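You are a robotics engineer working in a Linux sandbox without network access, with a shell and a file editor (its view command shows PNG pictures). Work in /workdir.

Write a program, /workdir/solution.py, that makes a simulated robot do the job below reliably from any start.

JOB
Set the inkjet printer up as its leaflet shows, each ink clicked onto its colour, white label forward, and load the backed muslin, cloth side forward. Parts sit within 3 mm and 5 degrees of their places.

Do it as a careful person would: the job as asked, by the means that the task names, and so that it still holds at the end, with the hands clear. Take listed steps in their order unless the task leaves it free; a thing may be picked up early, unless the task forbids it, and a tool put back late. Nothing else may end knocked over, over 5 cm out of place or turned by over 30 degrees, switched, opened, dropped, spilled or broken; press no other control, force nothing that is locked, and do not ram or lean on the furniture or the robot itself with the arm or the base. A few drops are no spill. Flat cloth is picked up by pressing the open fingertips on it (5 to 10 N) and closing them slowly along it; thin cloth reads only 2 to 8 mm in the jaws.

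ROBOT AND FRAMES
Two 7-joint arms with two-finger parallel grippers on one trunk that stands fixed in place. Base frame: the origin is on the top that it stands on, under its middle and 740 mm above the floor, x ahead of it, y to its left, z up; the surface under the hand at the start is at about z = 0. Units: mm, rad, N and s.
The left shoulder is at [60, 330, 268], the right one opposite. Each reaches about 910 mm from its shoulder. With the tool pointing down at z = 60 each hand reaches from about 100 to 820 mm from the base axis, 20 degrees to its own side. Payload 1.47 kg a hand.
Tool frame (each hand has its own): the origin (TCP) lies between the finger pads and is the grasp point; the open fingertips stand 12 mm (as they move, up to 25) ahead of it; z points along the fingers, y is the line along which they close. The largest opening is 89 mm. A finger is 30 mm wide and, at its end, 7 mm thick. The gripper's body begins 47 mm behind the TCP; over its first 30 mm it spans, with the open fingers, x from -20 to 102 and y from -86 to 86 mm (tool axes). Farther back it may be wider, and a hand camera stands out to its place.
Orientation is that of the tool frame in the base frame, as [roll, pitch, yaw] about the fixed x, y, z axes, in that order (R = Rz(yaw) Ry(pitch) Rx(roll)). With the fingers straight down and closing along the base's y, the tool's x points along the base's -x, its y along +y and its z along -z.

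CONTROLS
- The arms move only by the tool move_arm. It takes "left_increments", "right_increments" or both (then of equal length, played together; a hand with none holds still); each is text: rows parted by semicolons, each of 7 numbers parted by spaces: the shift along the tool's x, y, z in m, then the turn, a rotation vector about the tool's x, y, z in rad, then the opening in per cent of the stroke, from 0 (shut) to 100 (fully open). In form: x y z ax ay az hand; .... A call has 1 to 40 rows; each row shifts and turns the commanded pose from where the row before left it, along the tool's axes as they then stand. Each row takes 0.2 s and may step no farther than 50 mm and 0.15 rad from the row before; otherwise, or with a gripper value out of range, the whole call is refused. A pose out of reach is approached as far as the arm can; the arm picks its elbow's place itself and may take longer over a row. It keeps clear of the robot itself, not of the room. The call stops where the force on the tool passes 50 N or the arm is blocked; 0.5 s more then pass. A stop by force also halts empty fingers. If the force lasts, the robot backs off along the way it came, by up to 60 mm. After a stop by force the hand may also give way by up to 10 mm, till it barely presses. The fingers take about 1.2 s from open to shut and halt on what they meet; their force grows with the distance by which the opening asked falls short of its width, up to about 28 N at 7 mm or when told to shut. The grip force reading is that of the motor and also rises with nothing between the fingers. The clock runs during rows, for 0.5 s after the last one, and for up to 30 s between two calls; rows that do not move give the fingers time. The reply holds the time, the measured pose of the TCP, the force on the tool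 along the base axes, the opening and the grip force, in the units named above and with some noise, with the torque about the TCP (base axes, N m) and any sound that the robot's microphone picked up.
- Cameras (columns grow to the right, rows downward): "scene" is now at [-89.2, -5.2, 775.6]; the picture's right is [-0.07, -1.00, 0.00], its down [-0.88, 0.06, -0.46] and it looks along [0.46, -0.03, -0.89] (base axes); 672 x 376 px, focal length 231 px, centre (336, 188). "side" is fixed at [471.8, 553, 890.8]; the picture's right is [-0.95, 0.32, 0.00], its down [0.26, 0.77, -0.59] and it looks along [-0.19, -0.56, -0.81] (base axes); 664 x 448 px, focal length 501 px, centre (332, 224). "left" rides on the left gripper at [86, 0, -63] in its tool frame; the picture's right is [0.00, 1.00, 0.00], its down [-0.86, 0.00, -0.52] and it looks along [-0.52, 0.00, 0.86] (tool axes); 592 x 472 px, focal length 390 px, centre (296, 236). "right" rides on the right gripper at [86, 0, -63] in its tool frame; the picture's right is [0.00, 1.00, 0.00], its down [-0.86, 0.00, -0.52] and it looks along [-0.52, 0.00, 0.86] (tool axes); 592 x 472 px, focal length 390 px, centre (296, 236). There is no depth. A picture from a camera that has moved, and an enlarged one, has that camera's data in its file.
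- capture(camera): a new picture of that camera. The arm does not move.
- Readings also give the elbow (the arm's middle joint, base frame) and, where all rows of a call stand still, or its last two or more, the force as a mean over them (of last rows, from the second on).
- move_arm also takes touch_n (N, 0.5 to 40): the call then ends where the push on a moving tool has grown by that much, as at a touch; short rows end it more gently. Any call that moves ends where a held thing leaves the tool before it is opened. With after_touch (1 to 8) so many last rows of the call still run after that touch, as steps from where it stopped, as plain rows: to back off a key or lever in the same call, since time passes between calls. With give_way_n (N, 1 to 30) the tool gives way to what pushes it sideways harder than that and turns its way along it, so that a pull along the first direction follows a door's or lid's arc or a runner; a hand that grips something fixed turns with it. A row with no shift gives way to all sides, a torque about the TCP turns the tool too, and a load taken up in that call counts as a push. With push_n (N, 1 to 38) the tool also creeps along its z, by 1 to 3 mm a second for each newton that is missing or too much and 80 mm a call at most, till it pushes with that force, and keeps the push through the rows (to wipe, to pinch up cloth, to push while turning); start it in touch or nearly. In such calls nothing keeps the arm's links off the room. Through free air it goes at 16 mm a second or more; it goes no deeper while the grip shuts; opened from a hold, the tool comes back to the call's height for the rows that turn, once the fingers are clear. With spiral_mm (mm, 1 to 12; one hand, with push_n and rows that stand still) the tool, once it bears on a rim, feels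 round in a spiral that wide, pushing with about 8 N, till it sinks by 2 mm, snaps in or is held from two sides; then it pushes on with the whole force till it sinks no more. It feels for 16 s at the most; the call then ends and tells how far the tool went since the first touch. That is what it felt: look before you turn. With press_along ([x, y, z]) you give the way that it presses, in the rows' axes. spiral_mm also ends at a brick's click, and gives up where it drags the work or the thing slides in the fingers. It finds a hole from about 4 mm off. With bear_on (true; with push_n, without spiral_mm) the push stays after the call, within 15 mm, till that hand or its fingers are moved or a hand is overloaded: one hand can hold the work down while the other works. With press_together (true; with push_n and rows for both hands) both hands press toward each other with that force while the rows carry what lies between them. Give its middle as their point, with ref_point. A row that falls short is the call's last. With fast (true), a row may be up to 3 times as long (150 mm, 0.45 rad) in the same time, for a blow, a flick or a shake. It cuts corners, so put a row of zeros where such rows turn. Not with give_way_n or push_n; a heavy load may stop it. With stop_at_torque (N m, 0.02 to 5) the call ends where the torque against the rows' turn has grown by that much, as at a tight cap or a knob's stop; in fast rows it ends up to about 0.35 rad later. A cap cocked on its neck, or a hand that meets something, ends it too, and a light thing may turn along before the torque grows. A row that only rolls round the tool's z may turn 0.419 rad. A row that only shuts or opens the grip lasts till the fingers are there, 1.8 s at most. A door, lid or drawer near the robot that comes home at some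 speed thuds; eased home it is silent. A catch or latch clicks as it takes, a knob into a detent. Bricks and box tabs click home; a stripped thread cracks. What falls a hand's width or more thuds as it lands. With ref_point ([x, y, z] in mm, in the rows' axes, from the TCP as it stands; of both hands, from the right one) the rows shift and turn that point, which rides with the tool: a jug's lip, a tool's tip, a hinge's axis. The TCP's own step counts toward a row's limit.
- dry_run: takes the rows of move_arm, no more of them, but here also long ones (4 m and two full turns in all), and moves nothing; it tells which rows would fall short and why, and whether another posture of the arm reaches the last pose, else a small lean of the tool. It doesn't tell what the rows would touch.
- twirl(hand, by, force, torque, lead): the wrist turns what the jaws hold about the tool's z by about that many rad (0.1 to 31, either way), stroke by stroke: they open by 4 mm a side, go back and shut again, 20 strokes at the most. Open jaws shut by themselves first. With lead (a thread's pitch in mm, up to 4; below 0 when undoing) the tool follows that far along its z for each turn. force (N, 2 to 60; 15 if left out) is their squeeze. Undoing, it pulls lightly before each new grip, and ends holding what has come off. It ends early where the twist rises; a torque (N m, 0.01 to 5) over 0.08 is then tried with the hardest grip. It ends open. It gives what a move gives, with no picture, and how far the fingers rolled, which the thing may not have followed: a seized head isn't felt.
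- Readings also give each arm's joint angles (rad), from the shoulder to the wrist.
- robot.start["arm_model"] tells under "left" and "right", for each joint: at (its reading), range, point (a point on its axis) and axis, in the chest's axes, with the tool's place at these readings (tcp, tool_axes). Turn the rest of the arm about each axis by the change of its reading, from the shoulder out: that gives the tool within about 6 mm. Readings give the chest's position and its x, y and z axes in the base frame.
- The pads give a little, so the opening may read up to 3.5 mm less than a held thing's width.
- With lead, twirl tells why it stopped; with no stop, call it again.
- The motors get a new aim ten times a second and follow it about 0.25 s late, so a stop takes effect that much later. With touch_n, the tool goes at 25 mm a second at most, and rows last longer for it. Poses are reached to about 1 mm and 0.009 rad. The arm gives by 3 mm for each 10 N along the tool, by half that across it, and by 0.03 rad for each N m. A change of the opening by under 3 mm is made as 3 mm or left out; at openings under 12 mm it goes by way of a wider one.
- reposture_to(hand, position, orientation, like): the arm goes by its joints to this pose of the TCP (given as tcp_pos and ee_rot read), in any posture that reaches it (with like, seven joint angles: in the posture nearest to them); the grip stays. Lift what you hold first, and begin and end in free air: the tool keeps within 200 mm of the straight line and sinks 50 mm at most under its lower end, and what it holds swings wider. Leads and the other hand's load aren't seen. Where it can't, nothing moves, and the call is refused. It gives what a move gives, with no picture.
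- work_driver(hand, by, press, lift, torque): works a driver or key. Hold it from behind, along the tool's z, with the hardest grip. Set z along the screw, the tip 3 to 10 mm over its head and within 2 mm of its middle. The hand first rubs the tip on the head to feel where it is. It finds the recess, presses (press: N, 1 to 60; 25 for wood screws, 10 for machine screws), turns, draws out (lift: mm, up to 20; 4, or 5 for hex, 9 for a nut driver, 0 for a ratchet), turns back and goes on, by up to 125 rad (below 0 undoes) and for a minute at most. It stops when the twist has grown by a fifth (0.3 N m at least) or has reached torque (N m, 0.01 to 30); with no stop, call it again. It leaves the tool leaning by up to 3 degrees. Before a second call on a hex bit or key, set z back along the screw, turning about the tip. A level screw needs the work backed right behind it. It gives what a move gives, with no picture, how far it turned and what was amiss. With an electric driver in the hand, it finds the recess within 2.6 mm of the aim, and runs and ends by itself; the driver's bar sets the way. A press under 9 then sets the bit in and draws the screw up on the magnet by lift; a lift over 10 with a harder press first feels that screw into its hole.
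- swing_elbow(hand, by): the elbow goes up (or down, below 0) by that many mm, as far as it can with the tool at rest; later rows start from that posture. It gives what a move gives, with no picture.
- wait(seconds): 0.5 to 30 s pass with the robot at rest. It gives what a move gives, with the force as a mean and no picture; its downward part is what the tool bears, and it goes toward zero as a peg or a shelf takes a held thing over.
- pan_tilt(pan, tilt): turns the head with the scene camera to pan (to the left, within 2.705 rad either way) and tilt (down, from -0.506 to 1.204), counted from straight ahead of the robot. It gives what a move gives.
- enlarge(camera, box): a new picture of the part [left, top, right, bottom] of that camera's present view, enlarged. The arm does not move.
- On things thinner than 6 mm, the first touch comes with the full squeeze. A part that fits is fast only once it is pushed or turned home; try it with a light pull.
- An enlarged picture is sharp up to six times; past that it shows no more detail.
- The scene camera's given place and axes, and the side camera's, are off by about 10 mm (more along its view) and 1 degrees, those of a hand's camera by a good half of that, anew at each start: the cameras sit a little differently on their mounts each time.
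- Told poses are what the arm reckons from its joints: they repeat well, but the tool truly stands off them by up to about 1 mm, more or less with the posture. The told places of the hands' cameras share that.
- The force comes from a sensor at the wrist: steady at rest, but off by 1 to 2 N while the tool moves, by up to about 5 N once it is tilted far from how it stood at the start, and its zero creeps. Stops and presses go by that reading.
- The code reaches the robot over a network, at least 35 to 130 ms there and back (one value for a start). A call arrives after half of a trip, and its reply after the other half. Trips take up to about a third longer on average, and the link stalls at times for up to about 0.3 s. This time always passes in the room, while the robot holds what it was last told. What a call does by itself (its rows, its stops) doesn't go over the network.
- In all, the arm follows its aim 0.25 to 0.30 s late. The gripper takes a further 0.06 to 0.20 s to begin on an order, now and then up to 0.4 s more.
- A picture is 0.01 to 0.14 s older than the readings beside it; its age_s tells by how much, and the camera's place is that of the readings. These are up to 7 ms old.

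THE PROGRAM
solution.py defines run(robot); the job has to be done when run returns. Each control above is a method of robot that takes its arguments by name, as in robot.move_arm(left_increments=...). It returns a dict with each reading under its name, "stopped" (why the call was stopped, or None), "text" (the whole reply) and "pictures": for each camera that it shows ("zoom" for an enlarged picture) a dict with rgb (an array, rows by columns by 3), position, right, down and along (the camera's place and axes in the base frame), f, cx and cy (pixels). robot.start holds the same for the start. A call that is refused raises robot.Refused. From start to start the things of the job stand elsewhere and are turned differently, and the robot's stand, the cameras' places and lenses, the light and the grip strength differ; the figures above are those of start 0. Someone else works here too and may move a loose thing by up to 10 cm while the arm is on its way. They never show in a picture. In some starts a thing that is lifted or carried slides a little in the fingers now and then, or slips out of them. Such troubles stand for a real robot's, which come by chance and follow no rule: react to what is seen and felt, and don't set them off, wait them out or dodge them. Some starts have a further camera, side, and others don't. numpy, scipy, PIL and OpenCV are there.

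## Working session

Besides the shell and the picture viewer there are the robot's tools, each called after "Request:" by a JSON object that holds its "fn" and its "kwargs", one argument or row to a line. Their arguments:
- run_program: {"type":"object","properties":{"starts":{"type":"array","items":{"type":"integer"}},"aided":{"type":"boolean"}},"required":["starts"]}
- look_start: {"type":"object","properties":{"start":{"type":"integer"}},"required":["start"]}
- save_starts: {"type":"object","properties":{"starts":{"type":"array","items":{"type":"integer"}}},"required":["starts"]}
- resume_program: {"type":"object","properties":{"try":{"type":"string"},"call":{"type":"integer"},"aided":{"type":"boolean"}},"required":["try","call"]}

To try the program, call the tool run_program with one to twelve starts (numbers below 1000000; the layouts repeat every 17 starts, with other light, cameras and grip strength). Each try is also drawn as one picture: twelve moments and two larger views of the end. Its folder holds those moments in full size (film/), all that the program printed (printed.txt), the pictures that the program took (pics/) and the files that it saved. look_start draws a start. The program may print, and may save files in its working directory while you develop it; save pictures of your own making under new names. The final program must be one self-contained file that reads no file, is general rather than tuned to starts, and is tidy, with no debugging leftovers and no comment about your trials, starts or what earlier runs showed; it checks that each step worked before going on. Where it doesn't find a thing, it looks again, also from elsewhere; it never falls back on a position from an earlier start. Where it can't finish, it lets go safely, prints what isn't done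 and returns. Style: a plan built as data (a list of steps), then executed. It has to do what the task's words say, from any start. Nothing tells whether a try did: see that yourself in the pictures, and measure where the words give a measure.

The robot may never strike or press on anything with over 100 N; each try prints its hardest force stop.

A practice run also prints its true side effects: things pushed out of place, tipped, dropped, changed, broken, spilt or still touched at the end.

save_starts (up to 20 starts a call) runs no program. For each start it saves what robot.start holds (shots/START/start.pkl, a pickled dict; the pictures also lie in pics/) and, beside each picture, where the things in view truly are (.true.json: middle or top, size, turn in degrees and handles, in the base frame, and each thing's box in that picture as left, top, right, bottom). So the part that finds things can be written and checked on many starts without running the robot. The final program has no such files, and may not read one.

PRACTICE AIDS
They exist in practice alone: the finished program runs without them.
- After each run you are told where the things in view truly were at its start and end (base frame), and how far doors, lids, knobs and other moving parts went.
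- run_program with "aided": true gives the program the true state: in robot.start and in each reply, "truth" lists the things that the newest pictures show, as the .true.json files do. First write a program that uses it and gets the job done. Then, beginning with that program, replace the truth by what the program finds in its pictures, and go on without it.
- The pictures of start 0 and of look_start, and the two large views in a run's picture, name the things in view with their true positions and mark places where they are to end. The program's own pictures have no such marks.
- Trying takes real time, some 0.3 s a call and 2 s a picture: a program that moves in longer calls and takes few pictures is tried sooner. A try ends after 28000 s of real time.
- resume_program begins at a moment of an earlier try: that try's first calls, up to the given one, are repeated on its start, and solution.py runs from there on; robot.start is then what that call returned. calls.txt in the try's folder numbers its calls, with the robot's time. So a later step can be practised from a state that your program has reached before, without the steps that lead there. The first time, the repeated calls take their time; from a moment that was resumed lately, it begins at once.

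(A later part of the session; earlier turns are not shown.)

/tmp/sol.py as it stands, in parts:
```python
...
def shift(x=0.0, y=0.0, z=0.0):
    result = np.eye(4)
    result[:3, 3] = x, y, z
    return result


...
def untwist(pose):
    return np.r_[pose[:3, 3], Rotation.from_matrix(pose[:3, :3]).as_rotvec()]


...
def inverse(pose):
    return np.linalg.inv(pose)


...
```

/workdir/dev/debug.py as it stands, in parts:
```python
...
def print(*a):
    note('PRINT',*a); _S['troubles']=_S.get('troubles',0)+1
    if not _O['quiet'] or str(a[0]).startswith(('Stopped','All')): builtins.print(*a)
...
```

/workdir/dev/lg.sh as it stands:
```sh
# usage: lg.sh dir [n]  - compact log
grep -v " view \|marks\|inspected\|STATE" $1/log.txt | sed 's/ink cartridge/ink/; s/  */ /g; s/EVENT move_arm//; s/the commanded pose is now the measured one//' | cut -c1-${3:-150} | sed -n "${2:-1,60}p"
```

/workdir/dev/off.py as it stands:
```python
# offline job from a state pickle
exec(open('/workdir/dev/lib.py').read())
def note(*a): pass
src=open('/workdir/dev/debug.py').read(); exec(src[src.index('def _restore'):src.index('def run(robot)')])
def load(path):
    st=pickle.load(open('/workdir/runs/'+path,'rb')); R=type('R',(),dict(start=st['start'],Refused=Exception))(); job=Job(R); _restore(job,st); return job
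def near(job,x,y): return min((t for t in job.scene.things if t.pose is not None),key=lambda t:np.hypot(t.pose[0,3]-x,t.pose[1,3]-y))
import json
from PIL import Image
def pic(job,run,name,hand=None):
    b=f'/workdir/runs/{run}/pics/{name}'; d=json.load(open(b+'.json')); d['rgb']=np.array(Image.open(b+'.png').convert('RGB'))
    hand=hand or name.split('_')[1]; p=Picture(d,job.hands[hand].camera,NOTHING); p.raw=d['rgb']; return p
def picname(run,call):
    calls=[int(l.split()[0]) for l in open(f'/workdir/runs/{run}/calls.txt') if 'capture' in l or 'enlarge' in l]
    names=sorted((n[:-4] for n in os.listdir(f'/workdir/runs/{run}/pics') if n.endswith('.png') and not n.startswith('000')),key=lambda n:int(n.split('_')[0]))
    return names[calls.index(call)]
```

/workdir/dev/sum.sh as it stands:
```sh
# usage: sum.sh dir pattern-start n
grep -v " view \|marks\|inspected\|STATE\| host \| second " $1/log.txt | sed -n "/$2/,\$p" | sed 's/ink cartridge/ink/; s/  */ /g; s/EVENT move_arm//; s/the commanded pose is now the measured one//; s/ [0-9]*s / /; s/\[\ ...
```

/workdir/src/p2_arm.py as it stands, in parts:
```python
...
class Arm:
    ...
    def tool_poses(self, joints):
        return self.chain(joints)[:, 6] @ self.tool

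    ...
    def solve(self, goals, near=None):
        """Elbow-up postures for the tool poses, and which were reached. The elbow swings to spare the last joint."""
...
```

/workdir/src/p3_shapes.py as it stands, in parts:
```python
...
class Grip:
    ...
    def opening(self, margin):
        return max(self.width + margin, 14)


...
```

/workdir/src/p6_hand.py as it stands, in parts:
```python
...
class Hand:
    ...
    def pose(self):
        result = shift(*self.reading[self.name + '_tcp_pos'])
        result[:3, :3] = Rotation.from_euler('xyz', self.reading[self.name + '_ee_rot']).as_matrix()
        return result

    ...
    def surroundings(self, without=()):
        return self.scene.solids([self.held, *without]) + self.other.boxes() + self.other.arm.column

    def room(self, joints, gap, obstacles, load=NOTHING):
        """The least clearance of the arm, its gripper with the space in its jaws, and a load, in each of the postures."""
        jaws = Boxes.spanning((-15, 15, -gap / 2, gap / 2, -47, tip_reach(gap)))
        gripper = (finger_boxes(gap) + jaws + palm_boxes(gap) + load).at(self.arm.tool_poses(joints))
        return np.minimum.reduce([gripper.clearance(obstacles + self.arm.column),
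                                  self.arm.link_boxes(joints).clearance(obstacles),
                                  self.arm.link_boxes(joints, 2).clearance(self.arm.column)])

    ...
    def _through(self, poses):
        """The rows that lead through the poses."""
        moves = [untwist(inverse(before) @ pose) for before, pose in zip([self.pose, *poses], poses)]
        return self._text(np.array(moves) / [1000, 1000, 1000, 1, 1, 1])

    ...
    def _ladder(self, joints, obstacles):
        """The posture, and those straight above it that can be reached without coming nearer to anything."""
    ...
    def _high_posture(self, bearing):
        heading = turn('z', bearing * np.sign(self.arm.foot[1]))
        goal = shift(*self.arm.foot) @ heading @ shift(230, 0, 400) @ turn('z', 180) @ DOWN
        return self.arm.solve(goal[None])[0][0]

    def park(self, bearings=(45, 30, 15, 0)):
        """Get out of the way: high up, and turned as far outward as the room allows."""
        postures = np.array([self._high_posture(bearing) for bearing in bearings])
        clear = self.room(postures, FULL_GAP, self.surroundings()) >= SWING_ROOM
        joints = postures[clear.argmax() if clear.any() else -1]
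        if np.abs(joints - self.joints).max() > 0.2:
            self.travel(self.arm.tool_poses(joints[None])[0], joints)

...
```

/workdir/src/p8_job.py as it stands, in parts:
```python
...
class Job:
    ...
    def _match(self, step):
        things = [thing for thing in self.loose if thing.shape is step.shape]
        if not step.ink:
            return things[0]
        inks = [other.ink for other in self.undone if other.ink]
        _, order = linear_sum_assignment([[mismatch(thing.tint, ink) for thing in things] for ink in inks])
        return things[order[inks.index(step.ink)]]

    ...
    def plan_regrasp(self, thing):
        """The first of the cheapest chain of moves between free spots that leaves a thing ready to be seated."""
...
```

Request:
{"fn": "run_program", "kwargs": {
  "starts": [27,28,29,30,31,32,33,20,23],
  "aided": true
}}

```text
start 27: the program ran to its end; ended at 707 s after 456 calls; force stops 0; side effects: none; picture: runs/027_start27/film.png
truly, at the start (base frame, mm): inkjet printer middle [267.0, 31.0, 48.0], turned 165.0 degrees; feed roller middle [393.0, -270.0, 22.0], turned -89.0 degrees; waste ink pad middle [325.0, -341.0, 28.0], turned -88.0 degrees; print head middle [322.0, -232.0, 17.0], turned -88.0 degrees; printer cover middle [227.0, 320.0, 16.0], turned -90.0 degrees; sheet support middle [390.0, 320.0, 59.0], turned -90.0 degrees; backed muslin sheet middle [342.0, 320.0, 80.0], turned -90.0 degrees; black ink cartridge middle [254.0, -203.0, 26.0], turned -88.0 degrees; grey ink cartridge middle [44.0, -194.0, 7.0], turned -3.0 degrees; blue ink cartridge middle [256.0, -273.0, 26.0], turned -88.0 degrees; pink ink cartridge middle [265.0, -345.0, 13.0], turned 44.0 degrees; yellow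 ink cartridge middle [195.0, -242.0, 13.0], turned 46.0 degrees; red ink cartridge middle [200.0, -364.0, 13.0], turned -13.0 degrees; printer leaflet middle [554.0, -311.0, 133.0], turned -90.0 degrees; ink tank board middle [288.0, -272.0, 15.0], turned -88.0 degrees; green t-shirt middle [276.0, -562.0, 32.0], its own corners (two of the hem, then the upper outer ends) [[281.0, -641.0, 1.0], [272.0, -569.0, 1.0], [374.0, -513.0, 1.0], [199.0, -617.0, 1.0]], the middle of its top edge [298.0, -478.0, 5.0], 20% lying open
truly, at the end (base frame, mm): inkjet printer middle [267.0, 31.0, 48.0], turned 165.0 degrees; feed roller middle [262.0, 10.0, 66.0], turned 165.0 degrees; waste ink pad middle [206.0, 84.0, 56.0], turned 166.0 degrees; print head middle [310.0, 58.0, 48.0], turned 165.0 degrees; printer cover middle [227.0, 320.0, 16.0], turned -90.0 degrees; sheet support middle [390.0, 320.0, 59.0], turned -90.0 degrees; backed muslin sheet middle [342.0, 320.0, 80.0], turned -90.0 degrees; black ink cartridge middle [354.0, 47.0, 62.0], turned 165.0 degrees; grey ink cartridge middle [44.0, -194.0, 7.0], turned -3.0 degrees; blue ink cartridge middle [319.0, 56.0, 62.0], turned 166.0 degrees; pink ink cartridge middle [264.0, -345.0, 13.0], turned 139.0 degrees; yellow ink cartridge middle [194.0, -242.0, 13.0], turned 142.0 degrees; red ink cartridge middle [199.0, -364.0, 13.0], turned -74.0 degrees; green t-shirt middle [276.0, -562.0, 32.0], its own corners (two of the hem, then the upper outer ends) [[281.0, -641.0, 1.0], [272.0, -569.0, 1.0], [374.0, -513.0, 1.0], [199.0, -617.0, 1.0]], the middle of its top edge [298.0, -478.0, 5.0], 20% lying open; printer cover board middle [285.0, 320.0, 17.0], turned -90.0 degrees
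dev limit

start 28: the program ran to its end; ended at 7 s after 4 calls; force stops 0; side effects: none; picture: runs/027_start28/film.png
truly, at the start (base frame, mm): inkjet printer middle [225.0, 28.0, 48.0], turned -93.0 degrees; feed roller middle [390.0, -280.0, 22.0], turned -90.0 degrees; waste ink pad middle [255.0, -432.0, 22.0], turned 173.0 degrees; print head middle [320.0, -240.0, 17.0], turned -90.0 degrees; printer cover middle [227.0, 320.0, 16.0], turned -90.0 degrees; sheet support middle [390.0, 320.0, 59.0], turned -90.0 degrees; backed muslin sheet middle [342.0, 320.0, 80.0], turned -90.0 degrees; black ink cartridge middle [216.0, -203.0, 13.0], turned -51.0 degrees; grey ink cartridge middle [239.0, -346.0, 13.0], turned 121.0 degrees; blue ink cartridge middle [238.0, -257.0, 13.0], turned 84.0 degrees; pink ink cartridge middle [108.0, -456.0, 7.0], turned 111.0 degrees; yellow ink cartridge middle [195.0, -461.0, 7.0], turned 96.0 degrees; red ink cartridge middle [194.0, -333.0, 13.0], turned 10.0 degrees; green t-shirt middle [276.0, -562.0, 32.0], its own corners (two of the hem, then the upper outer ends) [[280.0, -641.0, 1.0], [272.0, -569.0, 1.0], [374.0, -513.0, 1.0], [199.0, -617.0, 1.0]], the middle of its top edge [298.0, -478.0, 5.0], 20% lying open
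truly, at the end (base frame, mm): inkjet printer middle [225.0, 28.0, 48.0], turned -93.0 degrees; feed roller middle [390.0, -280.0, 22.0], turned -90.0 degrees; waste ink pad middle [255.0, -432.0, 22.0], turned 173.0 degrees; print head middle [320.0, -240.0, 17.0], turned -90.0 degrees; printer cover middle [227.0, 320.0, 16.0], turned -90.0 degrees; sheet support middle [390.0, 320.0, 59.0], turned -90.0 degrees; backed muslin sheet middle [342.0, 320.0, 80.0], turned -90.0 degrees; black ink cartridge middle [216.0, -203.0, 13.0], turned -51.0 degrees; grey ink cartridge middle [239.0, -346.0, 13.0], turned 121.0 degrees; blue ink cartridge middle [238.0, -257.0, 13.0], turned 84.0 degrees; pink ink cartridge middle [108.0, -456.0, 7.0], turned 111.0 degrees; yellow ink cartridge middle [195.0, -461.0, 7.0], turned 96.0 degrees; red ink cartridge middle [194.0, -333.0, 13.0], turned 10.0 degrees; green t-shirt middle [276.0, -562.0, 32.0], its own corners (two of the hem, then the upper outer ends) [[280.0, -641.0, 1.0], [272.0, -569.0, 1.0], [374.0, -513.0, 1.0], [199.0, -617.0, 1.0]], the middle of its top edge [298.0, -478.0, 5.0], 20% lying open; printer cover board middle [285.0, 320.0, 17.0], turned -90.0 degrees
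Stopped: the right hand has no clear way

start 29: the program ran to its end; ended at 1446 s after 950 calls; force stops 0; side effects: none; picture: runs/027_start29/film.png
truly, at the start (base frame, mm): inkjet printer middle [292.0, -23.0, 48.0], turned -93.0 degrees; feed roller middle [440.0, -330.0, 22.0], turned -90.0 degrees; waste ink pad middle [238.0, -329.0, 28.0], turned -29.0 degrees; print head middle [370.0, -290.0, 17.0], turned -90.0 degrees; printer cover middle [277.0, 270.0, 16.0], turned -90.0 degrees; sheet support middle [440.0, 270.0, 59.0], turned -90.0 degrees; backed muslin sheet middle [392.0, 270.0, 80.0], turned -90.0 degrees; black ink cartridge middle [303.0, -260.0, 26.0], turned -90.0 degrees; grey ink cartridge middle [144.0, -244.0, 7.0], turned -178.0 degrees; blue ink cartridge middle [303.0, -330.0, 26.0], turned -90.0 degrees; pink ink cartridge middle [79.0, -435.0, 7.0], turned 11.0 degrees; yellow ink cartridge middle [287.0, -406.0, 13.0], turned 65.0 degrees; red ink cartridge middle [239.0, -252.0, 13.0], turned 37.0 degrees; ink tank board middle [335.0, -330.0, 15.0], turned -90.0 degrees; printer leaflet middle [613.0, -366.0, 133.0], turned -89.0 degrees; green t-shirt middle [326.0, -612.0, 32.0], its own corners (two of the hem, then the upper outer ends) [[331.0, -691.0, 1.0], [322.0, -619.0, 1.0], [424.0, -562.0, 1.0], [249.0, -667.0, 1.0]], the middle of its top edge [348.0, -528.0, 5.0], 20% lying open
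truly, at the end (base frame, mm): inkjet printer middle [292.0, -23.0, 48.0], turned -93.0 degrees; feed roller middle [314.0, -24.0, 66.0], turned -93.0 degrees; waste ink pad middle [252.0, -93.0, 56.0], turned -93.0 degrees; print head middle [257.0, 14.0, 48.0], turned -93.0 degrees; printer cover middle [277.0, 270.0, 16.0], turned -90.0 degrees; sheet support middle [440.0, 270.0, 59.0], turned -90.0 degrees; backed muslin sheet middle [392.0, 270.0, 80.0], turned -90.0 degrees; black ink cartridge middle [259.0, 59.0, 62.0], turned -93.0 degrees; grey ink cartridge middle [258.0, 41.0, 62.0], turned -93.0 degrees; blue ink cartridge middle [258.0, 23.0, 62.0], turned -93.0 degrees; pink ink cartridge middle [79.0, -435.0, 7.0], turned 11.0 degrees; yellow ink cartridge middle [256.0, -13.0, 62.0], turned -93.0 degrees; red ink cartridge middle [255.0, -31.0, 62.0], turned -92.0 degrees; green t-shirt middle [326.0, -612.0, 32.0], its own corners (two of the hem, then the upper outer ends) [[331.0, -691.0, 1.0], [322.0, -619.0, 1.0], [424.0, -562.0, 1.0], [249.0, -667.0, 1.0]], the middle of its top edge [348.0, -528.0, 5.0], 20% lying open; ink tank board middle [335.0, -330.0, 15.0], turned -90.0 degrees
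dev limit

start 30: the program ran to its end; ended at 1829 s after 1159 calls; force stops 0; side effects: none; picture: runs/027_start30/film.png
truly, at the start (base frame, mm): inkjet printer middle [285.0, -74.0, 48.0], turned -86.0 degrees; feed roller middle [440.0, -380.0, 22.0], turned -90.0 degrees; waste ink pad middle [315.0, -443.0, 28.0], turned -62.0 degrees; print head middle [370.0, -340.0, 17.0], turned -90.0 degrees; printer cover middle [277.0, 220.0, 16.0], turned -90.0 degrees; sheet support middle [440.0, 220.0, 59.0], turned -90.0 degrees; backed muslin sheet middle [392.0, 220.0, 80.0], turned -90.0 degrees; black ink cartridge middle [275.0, -311.0, 13.0], turned 59.0 degrees; grey ink cartridge middle [224.0, -416.0, 13.0], turned 9.0 degrees; blue ink cartridge middle [309.0, -368.0, 13.0], turned 61.0 degrees; pink ink cartridge middle [124.0, -547.0, 7.0], turned -67.0 degrees; yellow ink cartridge middle [90.0, -472.0, 7.0], turned 60.0 degrees; red ink cartridge middle [275.0, -556.0, 7.0], turned -168.0 degrees; green t-shirt middle [326.0, -662.0, 32.0], its own corners (two of the hem, then the upper outer ends) [[330.0, -741.0, 1.0], [322.0, -669.0, 1.0], [424.0, -613.0, 1.0], [249.0, -717.0, 1.0]], the middle of its top edge [348.0, -578.0, 5.0], 20% lying open; printer cover board middle [335.0, 220.0, 17.0], turned -90.0 degrees; printer leaflet middle [592.0, -349.0, 133.0], turned -90.0 degrees
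truly, at the end (base frame, mm): inkjet printer middle [285.0, -74.0, 48.0], turned -86.0 degrees; feed roller middle [307.0, -72.0, 66.0], turned -86.0 degrees; waste ink pad middle [255.0, -149.0, 56.0], turned -86.0 degrees; print head middle [246.0, -43.0, 48.0], turned -86.0 degrees; printer cover middle [268.0, -75.0, 100.0], turned 95.0 degrees; sheet support middle [368.0, -68.0, 121.0], turned -86.0 degrees; backed muslin sheet middle [351.0, -69.0, 124.0], turned -86.0 degrees; black ink cartridge middle [242.0, 2.0, 62.0], turned -85.0 degrees; grey ink cartridge middle [243.0, -16.0, 62.0], turned -86.0 degrees; blue ink cartridge middle [245.0, -34.0, 62.0], turned -86.0 degrees; red ink cartridge middle [249.0, -88.0, 62.0], turned -86.0 degrees; green t-shirt middle [326.0, -662.0, 32.0], its own corners (two of the hem, then the upper outer ends) [[330.0, -741.0, 1.0], [322.0, -669.0, 1.0], [424.0, -613.0, 1.0], [249.0, -717.0, 1.0]], the middle of its top edge [348.0, -578.0, 5.0], 20% lying open; ink tank board middle [335.0, -380.0, 15.0], turned -90.0 degrees
All steps are done.

start 31: the program ran to its end; ended at 3342 s after 2232 calls; force stops 1, the hardest at 50 N; side effects: none; picture: runs/027_start31/film.png
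truly, at the start (base frame, mm): inkjet printer middle [269.0, -14.0, 48.0], turned 159.0 degrees; feed roller middle [443.0, -324.0, 22.0], turned -91.0 degrees; waste ink pad middle [372.0, -393.0, 28.0], turned -91.0 degrees; print head middle [374.0, -283.0, 17.0], turned -91.0 degrees; printer cover middle [277.0, 270.0, 16.0], turned -90.0 degrees; sheet support middle [440.0, 270.0, 59.0], turned -90.0 degrees; backed muslin sheet middle [392.0, 270.0, 80.0], turned -90.0 degrees; black ink cartridge middle [308.0, -251.0, 26.0], turned -91.0 degrees; grey ink cartridge middle [155.0, -411.0, 7.0], turned -176.0 degrees; blue ink cartridge middle [307.0, -289.0, 13.0], turned 79.0 degrees; pink ink cartridge middle [234.0, -345.0, 13.0], turned 63.0 degrees; yellow ink cartridge middle [242.0, -267.0, 13.0], turned 98.0 degrees; red ink cartridge middle [263.0, -521.0, 7.0], turned 107.0 degrees; green t-shirt middle [326.0, -612.0, 32.0], its own corners (two of the hem, then the upper outer ends) [[331.0, -691.0, 1.0], [322.0, -619.0, 1.0], [424.0, -562.0, 1.0], [249.0, -667.0, 1.0]], the middle of its top edge [348.0, -528.0, 5.0], 20% lying open; printer leaflet middle [620.0, -349.0, 133.0], turned -90.0 degrees; ink tank board middle [338.0, -322.0, 15.0], turned -91.0 degrees
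truly, at the end (base frame, mm): inkjet printer middle [269.0, -14.0, 48.0], turned 159.0 degrees; feed roller middle [261.0, -34.0, 66.0], turned 159.0 degrees; waste ink pad middle [215.0, 46.0, 56.0], turned -21.0 degrees; print head middle [315.0, 7.0, 48.0], turned 159.0 degrees; printer cover middle [215.0, 314.0, 16.0], turned -93.0 degrees; sheet support middle [380.0, 306.0, 59.0], turned -93.0 degrees; backed muslin sheet middle [322.0, 310.0, 80.0], turned -93.0 degrees; black ink cartridge middle [357.0, -9.0, 62.0], turned 159.0 degrees; grey ink cartridge middle [341.0, -2.0, 63.0], turned 159.0 degrees; blue ink cartridge middle [323.0, 4.0, 62.0], turned 159.0 degrees; pink ink cartridge middle [234.0, -345.0, 13.0], turned 120.0 degrees; yellow ink cartridge middle [242.0, -267.0, 13.0], turned 175.0 degrees; red ink cartridge middle [263.0, -521.0, 7.0], turned 107.0 degrees; green t-shirt middle [326.0, -612.0, 32.0], its own corners (two of the hem, then the upper outer ends) [[331.0, -691.0, 1.0], [322.0, -619.0, 1.0], [424.0, -562.0, 1.0], [249.0, -667.0, 1.0]], the middle of its top edge [348.0, -528.0, 5.0], 20% lying open; printer cover board middle [271.0, 312.0, 17.0], turned -93.0 degrees; ink tank board middle [339.0, -322.0, 15.0], turned -91.0 degrees
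Stopped: the red ink could not be put in its seat

start 32: the program ran to its end; ended at 1208 s after 820 calls; force stops 0; side effects: none; picture: runs/027_start32/film.png
truly, at the start (base frame, mm): inkjet printer middle [291.0, -38.0, 48.0], turned -92.0 degrees; feed roller middle [390.0, -330.0, 22.0], turned -90.0 degrees; waste ink pad middle [320.0, -400.0, 28.0], turned -90.0 degrees; print head middle [320.0, -290.0, 17.0], turned -90.0 degrees; printer cover middle [227.0, 270.0, 16.0], turned -90.0 degrees; sheet support middle [390.0, 270.0, 59.0], turned -90.0 degrees; backed muslin sheet middle [342.0, 270.0, 80.0], turned -90.0 degrees; black ink cartridge middle [253.0, -260.0, 26.0], turned -90.0 degrees; grey ink cartridge middle [185.0, -260.0, 26.0], turned -90.0 degrees; blue ink cartridge middle [244.0, -352.0, 13.0], turned -47.0 degrees; pink ink cartridge middle [91.0, -445.0, 7.0], turned -144.0 degrees; yellow ink cartridge middle [226.0, -418.0, 13.0], turned 88.0 degrees; red ink cartridge middle [184.0, -501.0, 7.0], turned 91.0 degrees; green t-shirt middle [276.0, -612.0, 32.0], its own corners (two of the hem, then the upper outer ends) [[281.0, -691.0, 1.0], [272.0, -619.0, 1.0], [374.0, -563.0, 1.0], [199.0, -667.0, 1.0]], the middle of its top edge [298.0, -528.0, 5.0], 20% lying open; printer leaflet middle [559.0, -313.0, 133.0], turned -86.0 degrees
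truly, at the end (base frame, mm): inkjet printer middle [291.0, -38.0, 48.0], turned -92.0 degrees; feed roller middle [314.0, -39.0, 66.0], turned -92.0 degrees; waste ink pad middle [252.0, -108.0, 56.0], turned -92.0 degrees; print head middle [257.0, -2.0, 48.0], turned -92.0 degrees; printer cover middle [227.0, 270.0, 16.0], turned -90.0 degrees; sheet support middle [390.0, 270.0, 59.0], turned -90.0 degrees; backed muslin sheet middle [342.0, 270.0, 80.0], turned -90.0 degrees; black ink cartridge middle [259.0, 43.0, 62.0], turned -92.0 degrees; grey ink cartridge middle [187.0, -259.0, 26.0], turned -81.0 degrees; blue ink cartridge middle [243.0, -352.0, 13.0], turned -136.0 degrees; pink ink cartridge middle [91.0, -445.0, 7.0], turned -144.0 degrees; yellow ink cartridge middle [225.0, -418.0, 13.0], turned 178.0 degrees; red ink cartridge middle [184.0, -501.0, 7.0], turned 91.0 degrees; green t-shirt middle [276.0, -612.0, 32.0], its own corners (two of the hem, then the upper outer ends) [[281.0, -691.0, 1.0], [272.0, -619.0, 1.0], [374.0, -563.0, 1.0], [199.0, -667.0, 1.0]], the middle of its top edge [298.0, -528.0, 5.0], 20% lying open; ink tank board middle [284.0, -330.0, 15.0], turned -90.0 degrees
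dev limit

start 33: the program ran to its end; ended at 2208 s after 1442 calls; force stops 0; side effects: none; picture: runs/027_start33/film.png
truly, at the start (base frame, mm): inkjet printer middle [341.0, -30.0, 48.0], turned -84.0 degrees; feed roller middle [440.0, -330.0, 22.0], turned -90.0 degrees; waste ink pad middle [370.0, -400.0, 28.0], turned -90.0 degrees; print head middle [370.0, -290.0, 17.0], turned -90.0 degrees; printer cover middle [277.0, 270.0, 16.0], turned -90.0 degrees; sheet support middle [440.0, 270.0, 59.0], turned -90.0 degrees; backed muslin sheet middle [392.0, 270.0, 80.0], turned -90.0 degrees; black ink cartridge middle [292.0, -273.0, 13.0], turned 58.0 degrees; grey ink cartridge middle [139.0, -413.0, 7.0], turned 98.0 degrees; blue ink cartridge middle [303.0, -330.0, 26.0], turned -90.0 degrees; pink ink cartridge middle [155.0, -245.0, 20.0], turned 171.0 degrees; yellow ink cartridge middle [281.0, -487.0, 7.0], turned -1.0 degrees; red ink cartridge middle [225.0, -392.0, 13.0], turned -24.0 degrees; green t-shirt middle [326.0, -612.0, 32.0], its own corners (two of the hem, then the upper outer ends) [[331.0, -691.0, 1.0], [322.0, -619.0, 1.0], [424.0, -562.0, 1.0], [249.0, -667.0, 1.0]], the middle of its top edge [348.0, -528.0, 5.0], 20% lying open; ink tank board middle [335.0, -330.0, 15.0], turned -90.0 degrees; printer leaflet middle [618.0, -331.0, 133.0], turned -91.0 degrees
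truly, at the end (base frame, mm): inkjet printer middle [341.0, -30.0, 48.0], turned -84.0 degrees; feed roller middle [363.0, -27.0, 66.0], turned -84.0 degrees; waste ink pad middle [312.0, -105.0, 56.0], turned 96.0 degrees; print head middle [301.0, 2.0, 48.0], turned -84.0 degrees; printer cover middle [324.0, -32.0, 100.0], turned 96.0 degrees; sheet support middle [424.0, -21.0, 121.0], turned -84.0 degrees; backed muslin sheet middle [406.0, -23.0, 124.0], turned -84.0 degrees; black ink cartridge middle [297.0, 46.0, 62.0], turned -84.0 degrees; grey ink cartridge middle [299.0, 28.0, 62.0], turned -85.0 degrees; blue ink cartridge middle [300.0, 10.0, 62.0], turned -84.0 degrees; pink ink cartridge middle [302.0, -7.0, 62.0], turned -84.0 degrees; yellow ink cartridge middle [304.0, -25.0, 62.0], turned -84.0 degrees; red ink cartridge middle [306.0, -43.0, 62.0], turned -84.0 degrees; green t-shirt middle [326.0, -612.0, 32.0], its own corners (two of the hem, then the upper outer ends) [[331.0, -691.0, 1.0], [322.0, -619.0, 1.0], [424.0, -562.0, 1.0], [249.0, -667.0, 1.0]], the middle of its top edge [348.0, -528.0, 5.0], 20% lying open; ink tank board middle [334.0, -330.0, 15.0], turned -90.0 degrees
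All steps are done.

start 20: the program ran to its end; ended at 1903 s after 1270 calls; force stops 0; side effects: none; picture: runs/027_start20/film.png
truly, at the start (base frame, mm): inkjet printer middle [298.0, 161.0, 48.0], turned -91.0 degrees; feed roller middle [440.0, -130.0, 22.0], turned -90.0 degrees; waste ink pad middle [370.0, -200.0, 28.0], turned -90.0 degrees; print head middle [370.0, -90.0, 17.0], turned -90.0 degrees; printer cover middle [277.0, 470.0, 16.0], turned -90.0 degrees; sheet support middle [440.0, 470.0, 59.0], turned -90.0 degrees; backed muslin sheet middle [392.0, 470.0, 80.0], turned -90.0 degrees; black ink cartridge middle [303.0, -60.0, 26.0], turned -90.0 degrees; grey ink cartridge middle [102.0, -52.0, 7.0], turned 92.0 degrees; blue ink cartridge middle [307.0, -177.0, 13.0], turned -9.0 degrees; pink ink cartridge middle [254.0, -140.0, 13.0], turned 9.0 degrees; yellow ink cartridge middle [171.0, -232.0, 7.0], turned -129.0 degrees; red ink cartridge middle [234.0, -70.0, 13.0], turned 96.0 degrees; printer leaflet middle [599.0, -85.0, 133.0], turned -87.0 degrees; ink tank board middle [335.0, -130.0, 15.0], turned -90.0 degrees; printer cover board middle [335.0, 470.0, 17.0], turned -90.0 degrees
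truly, at the end (base frame, mm): inkjet printer middle [298.0, 161.0, 48.0], turned -91.0 degrees; feed roller middle [321.0, 160.0, 66.0], turned -91.0 degrees; waste ink pad middle [261.0, 89.0, 56.0], turned -91.0 degrees; print head middle [262.0, 196.0, 48.0], turned -91.0 degrees; printer cover middle [282.0, 162.0, 100.0], turned 89.0 degrees; sheet support middle [383.0, 159.0, 121.0], turned 89.0 degrees; backed muslin sheet middle [364.0, 160.0, 124.0], turned -91.0 degrees; black ink cartridge middle [263.0, 241.0, 62.0], turned -91.0 degrees; grey ink cartridge middle [263.0, 223.0, 62.0], turned -91.0 degrees; blue ink cartridge middle [263.0, 205.0, 62.0], turned -91.0 degrees; pink ink cartridge middle [262.0, 187.0, 62.0], turned -91.0 degrees; yellow ink cartridge middle [262.0, 169.0, 62.0], turned -91.0 degrees; red ink cartridge middle [262.0, 151.0, 62.0], turned -91.0 degrees; green t-shirt middle [326.0, -412.0, 32.0], its own corners (two of the hem, then the upper outer ends) [[331.0, -491.0, 1.0], [322.0, -419.0, 1.0], [424.0, -362.0, 1.0], [249.0, -467.0, 1.0]], the middle of its top edge [348.0, -328.0, 5.0], 20% lying open; printer cover board middle [335.0, 470.0, 17.0], turned -90.0 degrees
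All steps are done.

start 23: the program ran to its end; ended at 132 s after 78 calls; force stops 0; side effects: none; picture: runs/027_start23/film.png
truly, at the start (base frame, mm): inkjet printer middle [257.0, -179.0, 48.0], turned -85.0 degrees; feed roller middle [390.0, -480.0, 22.0], turned -90.0 degrees; waste ink pad middle [320.0, -550.0, 28.0], turned -90.0 degrees; print head middle [300.0, -459.0, 17.0], turned -180.0 degrees; printer cover middle [227.0, 120.0, 16.0], turned -90.0 degrees; sheet support middle [390.0, 120.0, 59.0], turned -90.0 degrees; backed muslin sheet middle [342.0, 120.0, 80.0], turned -90.0 degrees; black ink cartridge middle [253.0, -410.0, 26.0], turned -90.0 degrees; grey ink cartridge middle [160.0, -433.0, 26.0], turned -2.0 degrees; blue ink cartridge middle [238.0, -525.0, 13.0], turned -28.0 degrees; pink ink cartridge middle [189.0, -565.0, 13.0], turned 0.0 degrees; yellow ink cartridge middle [188.0, -501.0, 13.0], turned 66.0 degrees; red ink cartridge middle [83.0, -616.0, 7.0], turned -102.0 degrees; green t-shirt middle [276.0, -762.0, 32.0], its own corners (two of the hem, then the upper outer ends) [[280.0, -841.0, 1.0], [272.0, -769.0, 1.0], [374.0, -713.0, 1.0], [199.0, -817.0, 1.0]], the middle of its top edge [298.0, -678.0, 5.0], 20% lying open; printer cover board middle [285.0, 120.0, 17.0], turned -90.0 degrees; ink tank board middle [285.0, -480.0, 15.0], turned -90.0 degrees
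truly, at the end (base frame, mm): inkjet printer middle [257.0, -179.0, 48.0], turned -85.0 degrees; feed roller middle [390.0, -480.0, 22.0], turned -90.0 degrees; waste ink pad middle [320.0, -550.0, 28.0], turned -90.0 degrees; print head middle [300.0, -459.0, 17.0], turned -180.0 degrees; printer cover middle [227.0, 120.0, 16.0], turned -90.0 degrees; sheet support middle [390.0, 120.0, 59.0], turned -90.0 degrees; backed muslin sheet middle [342.0, 120.0, 80.0], turned -90.0 degrees; black ink cartridge middle [253.0, -410.0, 26.0], turned -90.0 degrees; grey ink cartridge middle [160.0, -433.0, 26.0], turned -2.0 degrees; blue ink cartridge middle [238.0, -525.0, 13.0], turned -28.0 degrees; pink ink cartridge middle [189.0, -565.0, 13.0], turned 0.0 degrees; yellow ink cartridge middle [188.0, -501.0, 13.0], turned 66.0 degrees; red ink cartridge middle [83.0, -616.0, 7.0], turned -102.0 degrees; ink tank board middle [285.0, -480.0, 15.0], turned -90.0 degrees; green t-shirt middle [276.0, -762.0, 32.0], its own corners (two of the hem, then the upper outer ends) [[280.0, -841.0, 1.0], [272.0, -769.0, 1.0], [374.0, -713.0, 1.0], [199.0, -817.0, 1.0]], the middle of its top edge [298.0, -678.0, 5.0], 20% lying open
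Stopped: the right hand has no clear way
```

```bash
cd /workdir; for s in 28 23 27 29 32 31 30 33 20; do echo == $s; grep "PRINT\|CRASH\|EVENT.*stopped\|END" runs/027_start$s/log.txt | sed 's/ [0-9]*s PRINT//; s/EVENT move_arm//' | cut -c1-130 | head -14; done
```

```text
== 28
2 Stopped: the right hand has no clear way
4 Not done: feed roller, waste pad, print head, black ink, grey ink, blue ink, pink ink, yellow ink, red ink, cover, sheet support
4 7s END cpu 0.39
== 23
77 Stopped: the right hand has no clear way
77 Not done: feed roller, waste pad, print head, black ink, grey ink, blue ink, pink ink, yellow ink, red ink, cover, sheet suppor
77 132s END cpu 73.34
== 27
456 grey ink: the right hand has no clear way
456 grey ink: the right hand has no clear way
456 grey ink: the right hand has no clear way
456 grey ink: the right hand has no clear way
456 grey ink: the right hand has no clear way
456 grey ink: the right hand has no clear way
456 grey ink: the right hand has no clear way
456 grey ink: the right hand has no clear way
456 grey ink: the right hand has no clear way
456 grey ink: the right hand has no clear way
456 grey ink: the right hand has no clear way
456 706s END cpu 161.67
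== 29
434 668s  stopped in row 30 (left hand): the force on the tool changed by as much as was asked; the commanded pose now lies on the
847 pink ink: no grip fits the ink cartridge where it lies
857 pink ink: no grip fits the ink cartridge where it lies
867 pink ink: no grip fits the ink cartridge where it lies
877 pink ink: no grip fits the ink cartridge where it lies
887 pink ink: no grip fits the ink cartridge where it lies
897 pink ink: no grip fits the ink cartridge where it lies
907 pink ink: no grip fits the ink cartridge where it lies
917 pink ink: no grip fits the ink cartridge where it lies
927 pink ink: no grip fits the ink cartridge where it lies
937 pink ink: no grip fits the ink cartridge where it lies
947 pink ink: no grip fits the ink cartridge where it lies
949 1446s END cpu 136.11
== 32
404 grey ink: the right hand fell short: None
443 grey ink: the right hand fell short: None
482 grey ink: the right hand fell short: None
521 grey ink: the right hand fell short: None
560 grey ink: the right hand fell short: None
599 grey ink: the right hand fell short: None
638 grey ink: the right hand fell short: None
677 grey ink: the right hand fell short: None
716 grey ink: the right hand fell short: None
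755 grey ink: the right hand fell short: None
794 grey ink: the right hand fell short: None
809 1208s END cpu 108.43
== 31
505 waste pad: no grip fits the ink cartridge where it lies
1037 grey ink: no grip fits the ink cartridge where it lies
1259 1894s  stopped in row 29 (right hand): the force on the tool passed its limit at 50 N (the readings are from after the stop);
1269 red ink: no grip fits the ink cartridge where it lies
1647 red ink: the ink cartridge was not found
1809 red ink: no grip fits the ink cartridge where it lies
2229 red ink: the ink cartridge was not found
2231 Stopped: the red ink could not be put in its seat
2231 Not done: pink ink, yellow ink, red ink, cover, sheet support, muslin sheet
2231 3342s END cpu 397.39
== 30
785 1225s  stopped in row 33 (right hand): the force on the tool changed by as much as was asked; the commanded pose now lies on t
872 1374s  stopped in row 33 (right hand): the force on the tool changed by as much as was asked; the commanded pose now lies on t
1156 All steps are done.
1156 1829s END cpu 132.72
== 33
1442 All steps are done.
1442 2208s END cpu 135.15
== 20
1267 All steps are done.
1267 1903s END cpu 127.10
```

```bash
cd /workdir && cat runs/027_start28/moves.txt | cut -c1-220; tail -4 runs/027_start23/moves.txt | cut -c1-220; grep -v "view\|spotted" runs/027_start23/log.txt | cut -c1-150 | tail; python3 - <<'E'
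import pickle,glob
for k in range(17):
    s=pickle.load(open(f'/workdir/shots/{k}/start.pkl','rb')); print(k,s['right_tcp_pos'],s['right_joint angles'][:4],s['left_tcp_pos'],s['left_joint angles'][:4])
E
```

```text
1 repo l [259.1 445.2 400. ] -> [258.9, 445.6, 399.6] [3.138, 0.003, 0.527] F[-0.2, -0.1, 0.3] gap88.8 q[-0.5 -0.78 -0.02 2.18 -0.01 1.74 0.01]
3 repo l [222.5 492.8 400. ] -> [222.0, 492.9, 399.6] [3.136, 0.003, 0.786] F[-0.2, -0.1, 0.3] gap88.8 q[-0.76 -0.78 -0.02 2.19 -0.01 1.74 0.01]
70 repo r [ 96.1 -695.5 297.7] -> [95.9, -694.7, 297.6] [3.141, -0.192, -1.569] F[-0.2, -0.1, 0.2] gap88.9 q[-1.42 -0.54 -0.03 2.39 -0.04 1.1 0.13]
73 move r 8r [ 53.8 -0.3 -274. ] [-0. -0. -0.] g100 -> [96.7, -694.9, 577.9] [-3.14, -0.194, -1.571] F[-0.1, -0.2, 0.4] gap88.9 q[-1.4 -0.22 -0.04 1.26 -0.04 1.91 0.12]
74 move r 40r [-238.4 -27.2 116.1] [ 0.12 0.11 -0.39] g100 -> [92.3, -488.8, 409.3] [-3.119, -0.319, -1.175] F[-0.3, 0.1, 0.4] gap88.9 q[-1.32 -1.26 -0.06 2.4 0.02 1.7 -0.18]
75 move r 14r [-46.7 -14.8 95.2] [ 0.02 0.05 -0.12] g100 -> [102.0, -470.7, 304.7] [-3.136, -0.366, -1.049] F[-0.3, 0.2, 0.0] gap88.9 q[-1.69 -1.61 0.01 2.79 0.23 1.66 -0.58]
73 118s REFUSED reposture_to it found no way there; nothing moved
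73 118s refused swing [-1.4, -0.22, -0.04, 1.26, -0.04, 1.91, 0.12] [-1.58, -1.62, -0.01, 2.79, 0.18, 1.64, -0.5] [ 97.31 -695.04 577.53] [ 101.86 -47
77 132s camera right [0.4 -4.8 6.7|-0.1 -0.3 -0.1]
77 132s camera printer (257.6,-179.3,0.0|-85/0) [0.6 -4.8 6.7|-0.1 -0.4 -0.1] o1 o2 o3 o4 ~inkjet[ 0.59 -0.3 -48. ]
77 132s PRINT Stopped: the right hand has no clear way
77 132s PRINT Not done: feed roller, waste pad, print head, black ink, grey ink, blue ink, pink ink, yellow ink, red ink, cover, sheet support, muslin
77 132s END cpu 73.34
0 [122.9, -726.0, 328.9] [-1.408, -0.265, -0.003, 2.028] [391.1, -21.3, 360.3] [0.644, 0.023, 0.173, 1.635]
1 [443.4, -132.1, 285.4] [0.922, -0.173, -0.412, 2.044] [334.6, 204.0, 376.5] [1.108, -0.667, -0.436, 2.128]
2 [422.8, -391.0, 357.2] [-1.138, -0.539, 0.716, 2.021] [462.7, 11.1, 361.6] [0.494, 0.138, 0.195, 1.494]
3 [389.2, -38.2, 302.4] [0.658, -0.133, 0.061, 1.972] [379.6, 265.5, 312.8] [1.117, -0.716, -0.654, 2.262]
4 [349.6, -303.3, 351.0] [1.051, -0.836, -0.583, 2.22] [463.0, 6.5, 307.1] [0.487, 0.129, 0.206, 1.662]
5 [385.7, -255.4, 291.6] [1.276, -0.766, -0.766, 2.292] [383.5, 79.2, 365.9] [0.695, -0.227, -0.03, 1.885]
6 [68.4, -730.4, 374.2] [-1.536, -0.251, -0.012, 1.885] [462.2, -22.8, 334.0] [0.546, 0.204, 0.201, 1.491]
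7 [504.5, -39.0, 338.9] [0.141, 0.211, 0.508, 1.491] [392.8, 244.8, 282.1] [0.913, -0.548, -0.536, 2.314]
8 [371.1, -125.8, 312.2] [0.867, -0.375, -0.239, 2.159] [411.2, 211.5, 303.2] [0.66, -0.384, -0.279, 2.19]
9 [377.5, -104.7, 328.0] [0.939, -0.318, -0.271, 2.065] [395.3, 240.6, 321.6] [1.33, -0.702, -0.761, 2.176]
10 [322.3, -222.1, 383.2] [1.133, -0.74, -0.443, 2.138] [385.5, 70.5, 357.7] [0.696, -0.206, -0.021, 1.888]
11 [319.3, -226.9, 366.7] [1.07, -0.759, -0.421, 2.206] [463.2, 8.4, 355.0] [0.436, 0.143, 0.264, 1.51]
12 [366.1, -331.4, 331.4] [1.326, -1.038, -0.752, 2.215] [537.7, 5.9, 276.6] [0.269, 0.377, 0.415, 1.445]
13 [68.3, -730.8, 368.4] [-1.384, -0.258, -0.14, 1.904] [461.7, -32.9, 252.2] [0.654, 0.227, 0.091, 1.689]
14 [418.9, -484.4, 289.6] [-1.248, -0.408, 0.714, 2.157] [490.7, 15.0, 330.1] [0.344, 0.204, 0.332, 1.508]
15 [68.8, -730.4, 374.4] [-1.421, -0.253, -0.108, 1.883] [462.8, -9.7, 340.2] [0.524, 0.175, 0.199, 1.51]
16 [391.5, -381.0, 320.3] [-0.929, -0.614, 0.574, 2.225] [388.9, 44.5, 325.1] [0.66, -0.148, 0.051, 1.923]
```

View /workdir/runs/027_start28/film.png

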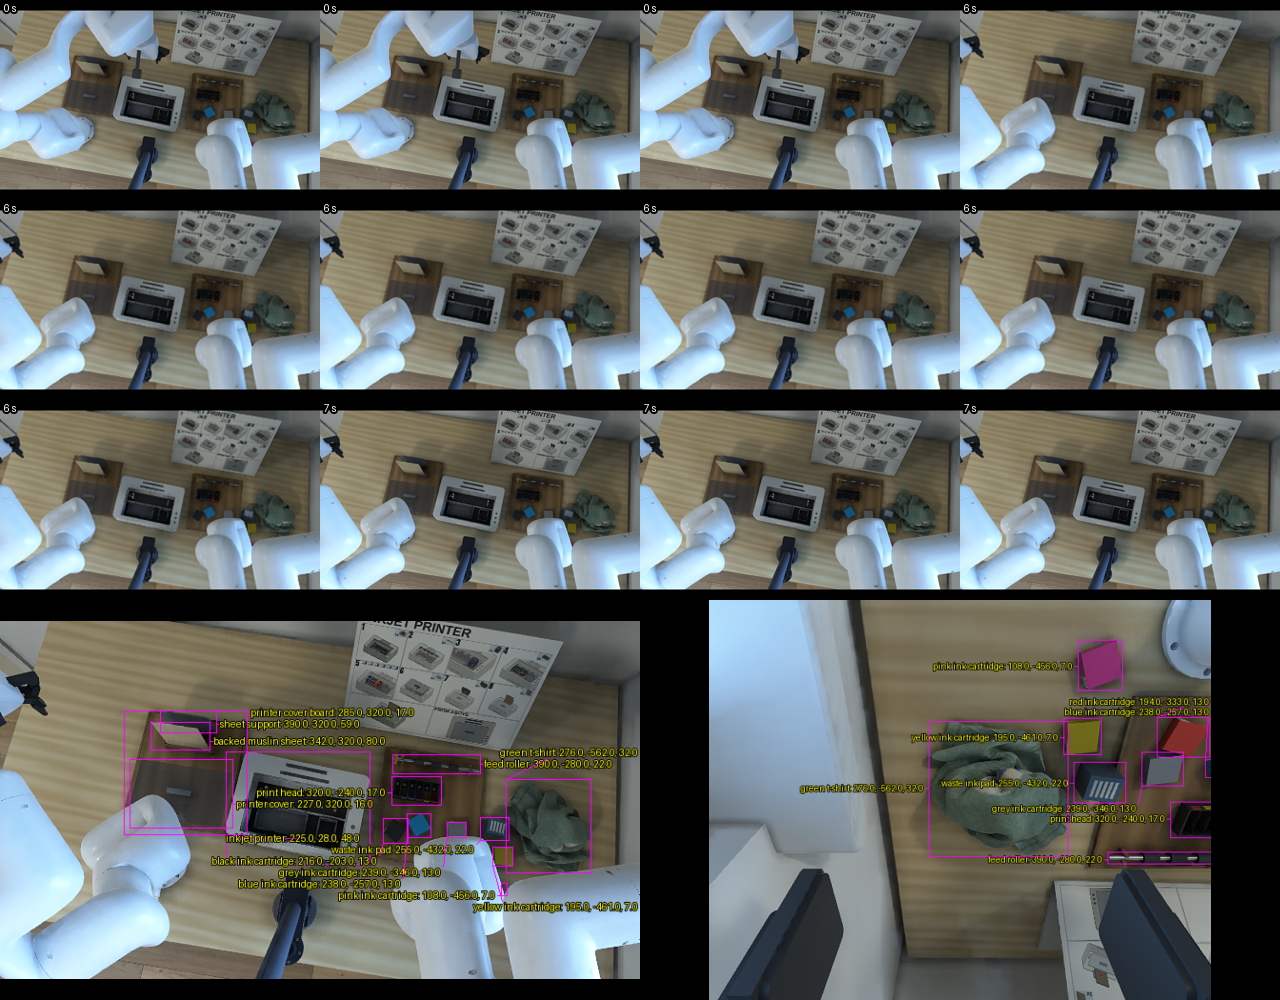

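```bash
cd /workdir && sed -n '/^39[0-9] /p;/^40[0-9] /p' runs/027_start32/moves.txt | cut -c1-215; ls runs/027_start27/*.pkl runs/027_start29/*.pkl runs/027_start32/*.pkl | sed 's/.*start//' | tr '\n' ' '; cat > dev/t12.py <<'E'
exec(open('/workdir/dev/off.py').read())
job=load('027_start27/state456.pkl')
step=[s for s in PLAN if s.name=='grey ink'][0]; thing=job._match(step); m=job.plan_regrasp(thing); h=m.hand
print(h.name,m.cost,thing.pose[:3,3],(thing.pose@m.grip.pose)[:3,2])
q0=h.arm.solve((thing.pose@m.grip.pose)[None])[0]; q=h.arm.solve((shift(z=70)@thing.pose@m.grip.pose)[None],q0)[0][0]; print(q0,q)
h.reading=dict(h.reading); h.reading['right_finger_gap']=m.grip.opening(8)
for hh in job.hands.values():
    qq=hh._high_posture(45); P=hh.arm.tool_poses(qq[None])[0]; h.reading[hh.name+'_joint angles']=qq; h.reading[hh.name+'_tcp_pos']=P[:3,3]; hh.reading=h.reading
ob=h.surroundings()
print([(r[0],round(r[3],1),r[2].round(2)) for r in h._ladder(q,ob)])
print(h.room(np.linspace(h._high_posture(0),q,20),h.gap,ob).round())
E
python3 dev/t12.py
```

```text
390 repo r [ 194.1 -259.8 110.7] -> [193.6, -259.4, 109.8] [3.138, 0.522, 0.0] F[0.0, -0.7, 0.2] gap22.4 q[ 0.27 -0.5 0.01 2.87 0.14 1.29 0.2 ]
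393 move r 1r [-0.5 -0.1 -0.2] [-0.01 -0. -0.01] g25 -> [194.5, -259.6, 111.4] [-3.14, 0.524, 0.012] F[0.0, -0.2, 0.3] gap22.4 q[ 0.27 -0.5 0.01 2.86 0.14 1.3 0.19]
394 move r 1r [-0.3 -0.2 1. ] [-0. 0. -0.] g25 -> [193.3, -259.4, 109.7] [-3.141, 0.525, 0.012] F[0.1, -0.4, -0.3] gap22.4 q[ 0.28 -0.5 0.01 2.87 0.14 1.29 0.19]
395 move r 1r [-0.1 0.1 -1.1] [-0. 0. -0.] g25 -> [193.7, -259.9, 111.2] [-3.14, 0.525, 0.012] F[0.1, -0.5, 0.3] gap22.4 q[ 0.27 -0.5 0.01 2.86 0.14 1.3 0.19]
396 move r 1r [ 0.3 -0.4 0.4] [-0. 0. -0.] g25 -> [193.7, -259.8, 111.1] [-3.14, 0.525, 0.021] F[0.1, -0.5, 0.3] gap22.4 q[ 0.28 -0.5 0.01 2.86 0.14 1.3 0.19]
398 move r 24r [35.3 -0.3 60.9] [0. 0. 0.01] g25 [('touch_n', 6.0)] -> [194.8, -259.3, 40.4] [3.142, 0.525, 0.012] F[0.0, -0.4, 0.4] gap22.4 q[ 0.28 -0.24 0.02 2.92 0.18 0.97 0.15]
399 move r 1r [0. 0. 0.] [0. 0. 0.] g0 -> [194.7, -259.4, 40.4] [3.142, 0.525, 0.012] F[0.0, -0.5, 0.5] gap14.4 q[ 0.28 -0.24 0.02 2.92 0.18 0.97 0.15]
400 move r 2r [0. 0. 0.] [0. 0. 0.] g0 -> [194.7, -259.4, 40.4] [3.142, 0.525, 0.012] F[0.2, -0.5, 0.4] gap14.4 q[ 0.28 -0.24 0.02 2.92 0.18 0.97 0.15]
401 move r 5r [-35.1 -0. -60.6] [0. 0. 0.] g0 -> [194.5, -259.3, 110.5] [3.142, 0.526, 0.014] F[0.0, -0.6, -0.2] gap14.4 q[ 0.27 -0.5 0.01 2.86 0.15 1.29 0.19]
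402 move r 2r [-20. -0.5 -34.6] [ 0. -0. -0.] g0 -> [194.0, -258.4, 150.7] [3.142, 0.526, 0.014] F[0.2, -0.5, 0.0] gap14.4 q[ 0.27 -0.6 0.01 2.79 0.14 1.45 0.21]
403 move r 40r [ 170.5 -250. -109. ] [-0.66 -0. -1.15] g0 -> [180.4, 37.6, 161.5] [-3.14, 0.522, 1.341] F[0.0, -0.1, 0.2] gap14.4 q[ 0.8 0.26 0.51 1.94 -0.13 1.5 0.04]
404 move r 7r [ 46.8 -61.7 -7.1] [-0.12 -0. -0.2 ] g0 -> [145.2, 72.9, 150.0] [-3.136, 0.525, 1.489] F[-0.3, -0.3, 0.0] gap14.4 q[ 0.9 0.37 0.56 1.84 -0.2 1.52 0.05]
405 repo r [ 194.7 -259.4 150.4] -> [194.9, -259.6, 150.1] [-3.14, 0.526, 0.015] F[0.0, -0.1, 0.0] gap14.4 q[ 0.29 -0.59 -0.01 2.79 0.13 1.45 0.22]
407 move r 2r [19.7 -0.1 34.3] [-0. 0. 0.] g0 -> [193.6, -259.5, 110.5] [3.138, 0.527, 0.014] F[-0.4, -0.4, -0.5] gap14.4 q[ 0.29 -0.5 -0. 2.86 0.14 1.29 0.2 ]
409 move r 1r [ 1.1 -0.2 -1.1] [0. 0. 0.] g0 -> [195.8, -259.0, 111.3] [3.138, 0.525, 0.012] F[-0.2, -0.4, -0.1] gap14.4 q[ 0.29 -0.49 -0.01 2.85 0.14 1.29 0.2 ]
27/state215.pkl 27/state247.pkl 27/state254.pkl 27/state287.pkl 27/state296.pkl 27/state328.pkl 27/state335.pkl 27/state380.pkl 27/state387.pkl 27/state446.pkl 27/state453.pkl 27/state456.pkl 29/state189.pkl 29/state222.pkl 29/state229.pkl 29/state265.pkl 29/state274.pkl 29/state311.pkl 29/state318.pkl 29/state363.pkl 29/state370.pkl 29/state437.pkl 29/state444.pkl 29/state475.pkl 29/state510.pkl 29/state577.pkl 29/state584.pkl 29/state610.pkl 29/state644.pkl 29/state737.pkl 29/state747.pkl 29/state775.pkl 29/state840.pkl 29/state847.pkl 29/state849.pkl 29/state859.pkl 29/state869.pkl 29/state879.pkl 29/state889.pkl 29/state899.pkl 29/state909.pkl 29/state919.pkl 29/state929.pkl 29/state939.pkl 29/state949.pkl 32/state191.pkl 32/state224.pkl 32/state231.pkl 32/state263.pkl 32/state270.pkl 32/state321.pkl 32/state331.pkl 32/state379.pkl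 32/state386.pkl 32/state419.pkl 32/state458.pkl 32/state497.pkl 32/state536.pkl 32/state575.pkl 32/state614.pkl 32/state653.pkl 32/state692.pkl 32/state731.pkl 32/state770.pkl 32/state809.pkl right 17.03749853398897 [  44.76 -193.05    8.48] [ 0.9  -0.01 -0.43]
[[ 2.9   0.32 -0.28  2.72 -0.43  1.2   2.96]] [ 2.63  0.01 -0.01  2.75 -0.45  1.47  2.93]
[(np.int64(0), np.float64(11.4), array([ 2.63,  0.01, -0.01,  2.75, -0.45,  1.47,  2.93])), (np.int64(40), np.float64(11.4), array([ 2.64, -0.14,  0.  ,  2.74, -0.44,  1.61,  2.87])), (np.int64(100), np.float64(11.4), array([ 2.66, -0.32,  0.  ,  2.7 , -0.43,  1.82,  2.78])), (np.int64(180), np.float64(11.4), array([ 2.69, -0.47,  0.  ,  2.57, -0.45,  2.08,  2.68])), (np.int64(280), np.float64(40.0), array([ 2.72, -0.53,  0.01,  2.34, -0.52,  2.35,  2.54]))]
[ 40.  40.  40.  40.  40.  40.  40.  40.  40.  40.  40.  40.  23. -24. -43. -44. -26.   2.  18.  11.]
```

```bash
cd /workdir && cat > dev/hook.py <<'E'
out=open('dry.txt','w')
step=[s for s in PLAN if s.name=='grey ink'][0]; thing=job._match(step)
for h in job.hands.values(): h.park()
def ask(h,T,tag):
    m=untwist(inverse(h.pose)@T); t0=time.time()
    r=robot.dry_run(**h._through([T])); out.write(f"{tag} {h.name} {T[:3,3].round()} {T[:3,2].round(2)} keys={[k for k in r if k not in ('text',)]}\n   {r['text']}\n")
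m=job.plan_regrasp(thing)
ask(m.hand,thing.pose@m.grip.pose,'pick'); ask(m.hand,m.goal@m.grip.pose,'goal'); ask(m.hand,shift(z=70)@m.goal@m.grip.pose,'goalup')
for h in job.hands.values():
    for g in CARTRIDGE.seating_grips: ask(h,thing.pose@g.pose,'direct')
ask(job.hands['right'],shift(20,0,100)@DOWN,'trunk')
ask(job.hands['right'],shift(1200,0,100)@DOWN,'far')
out.close()
raise KeyboardInterrupt
E
echo /workdir/runs/027_start32/state379.pkl > dev/resume.txt
```

```text
(no output)
```

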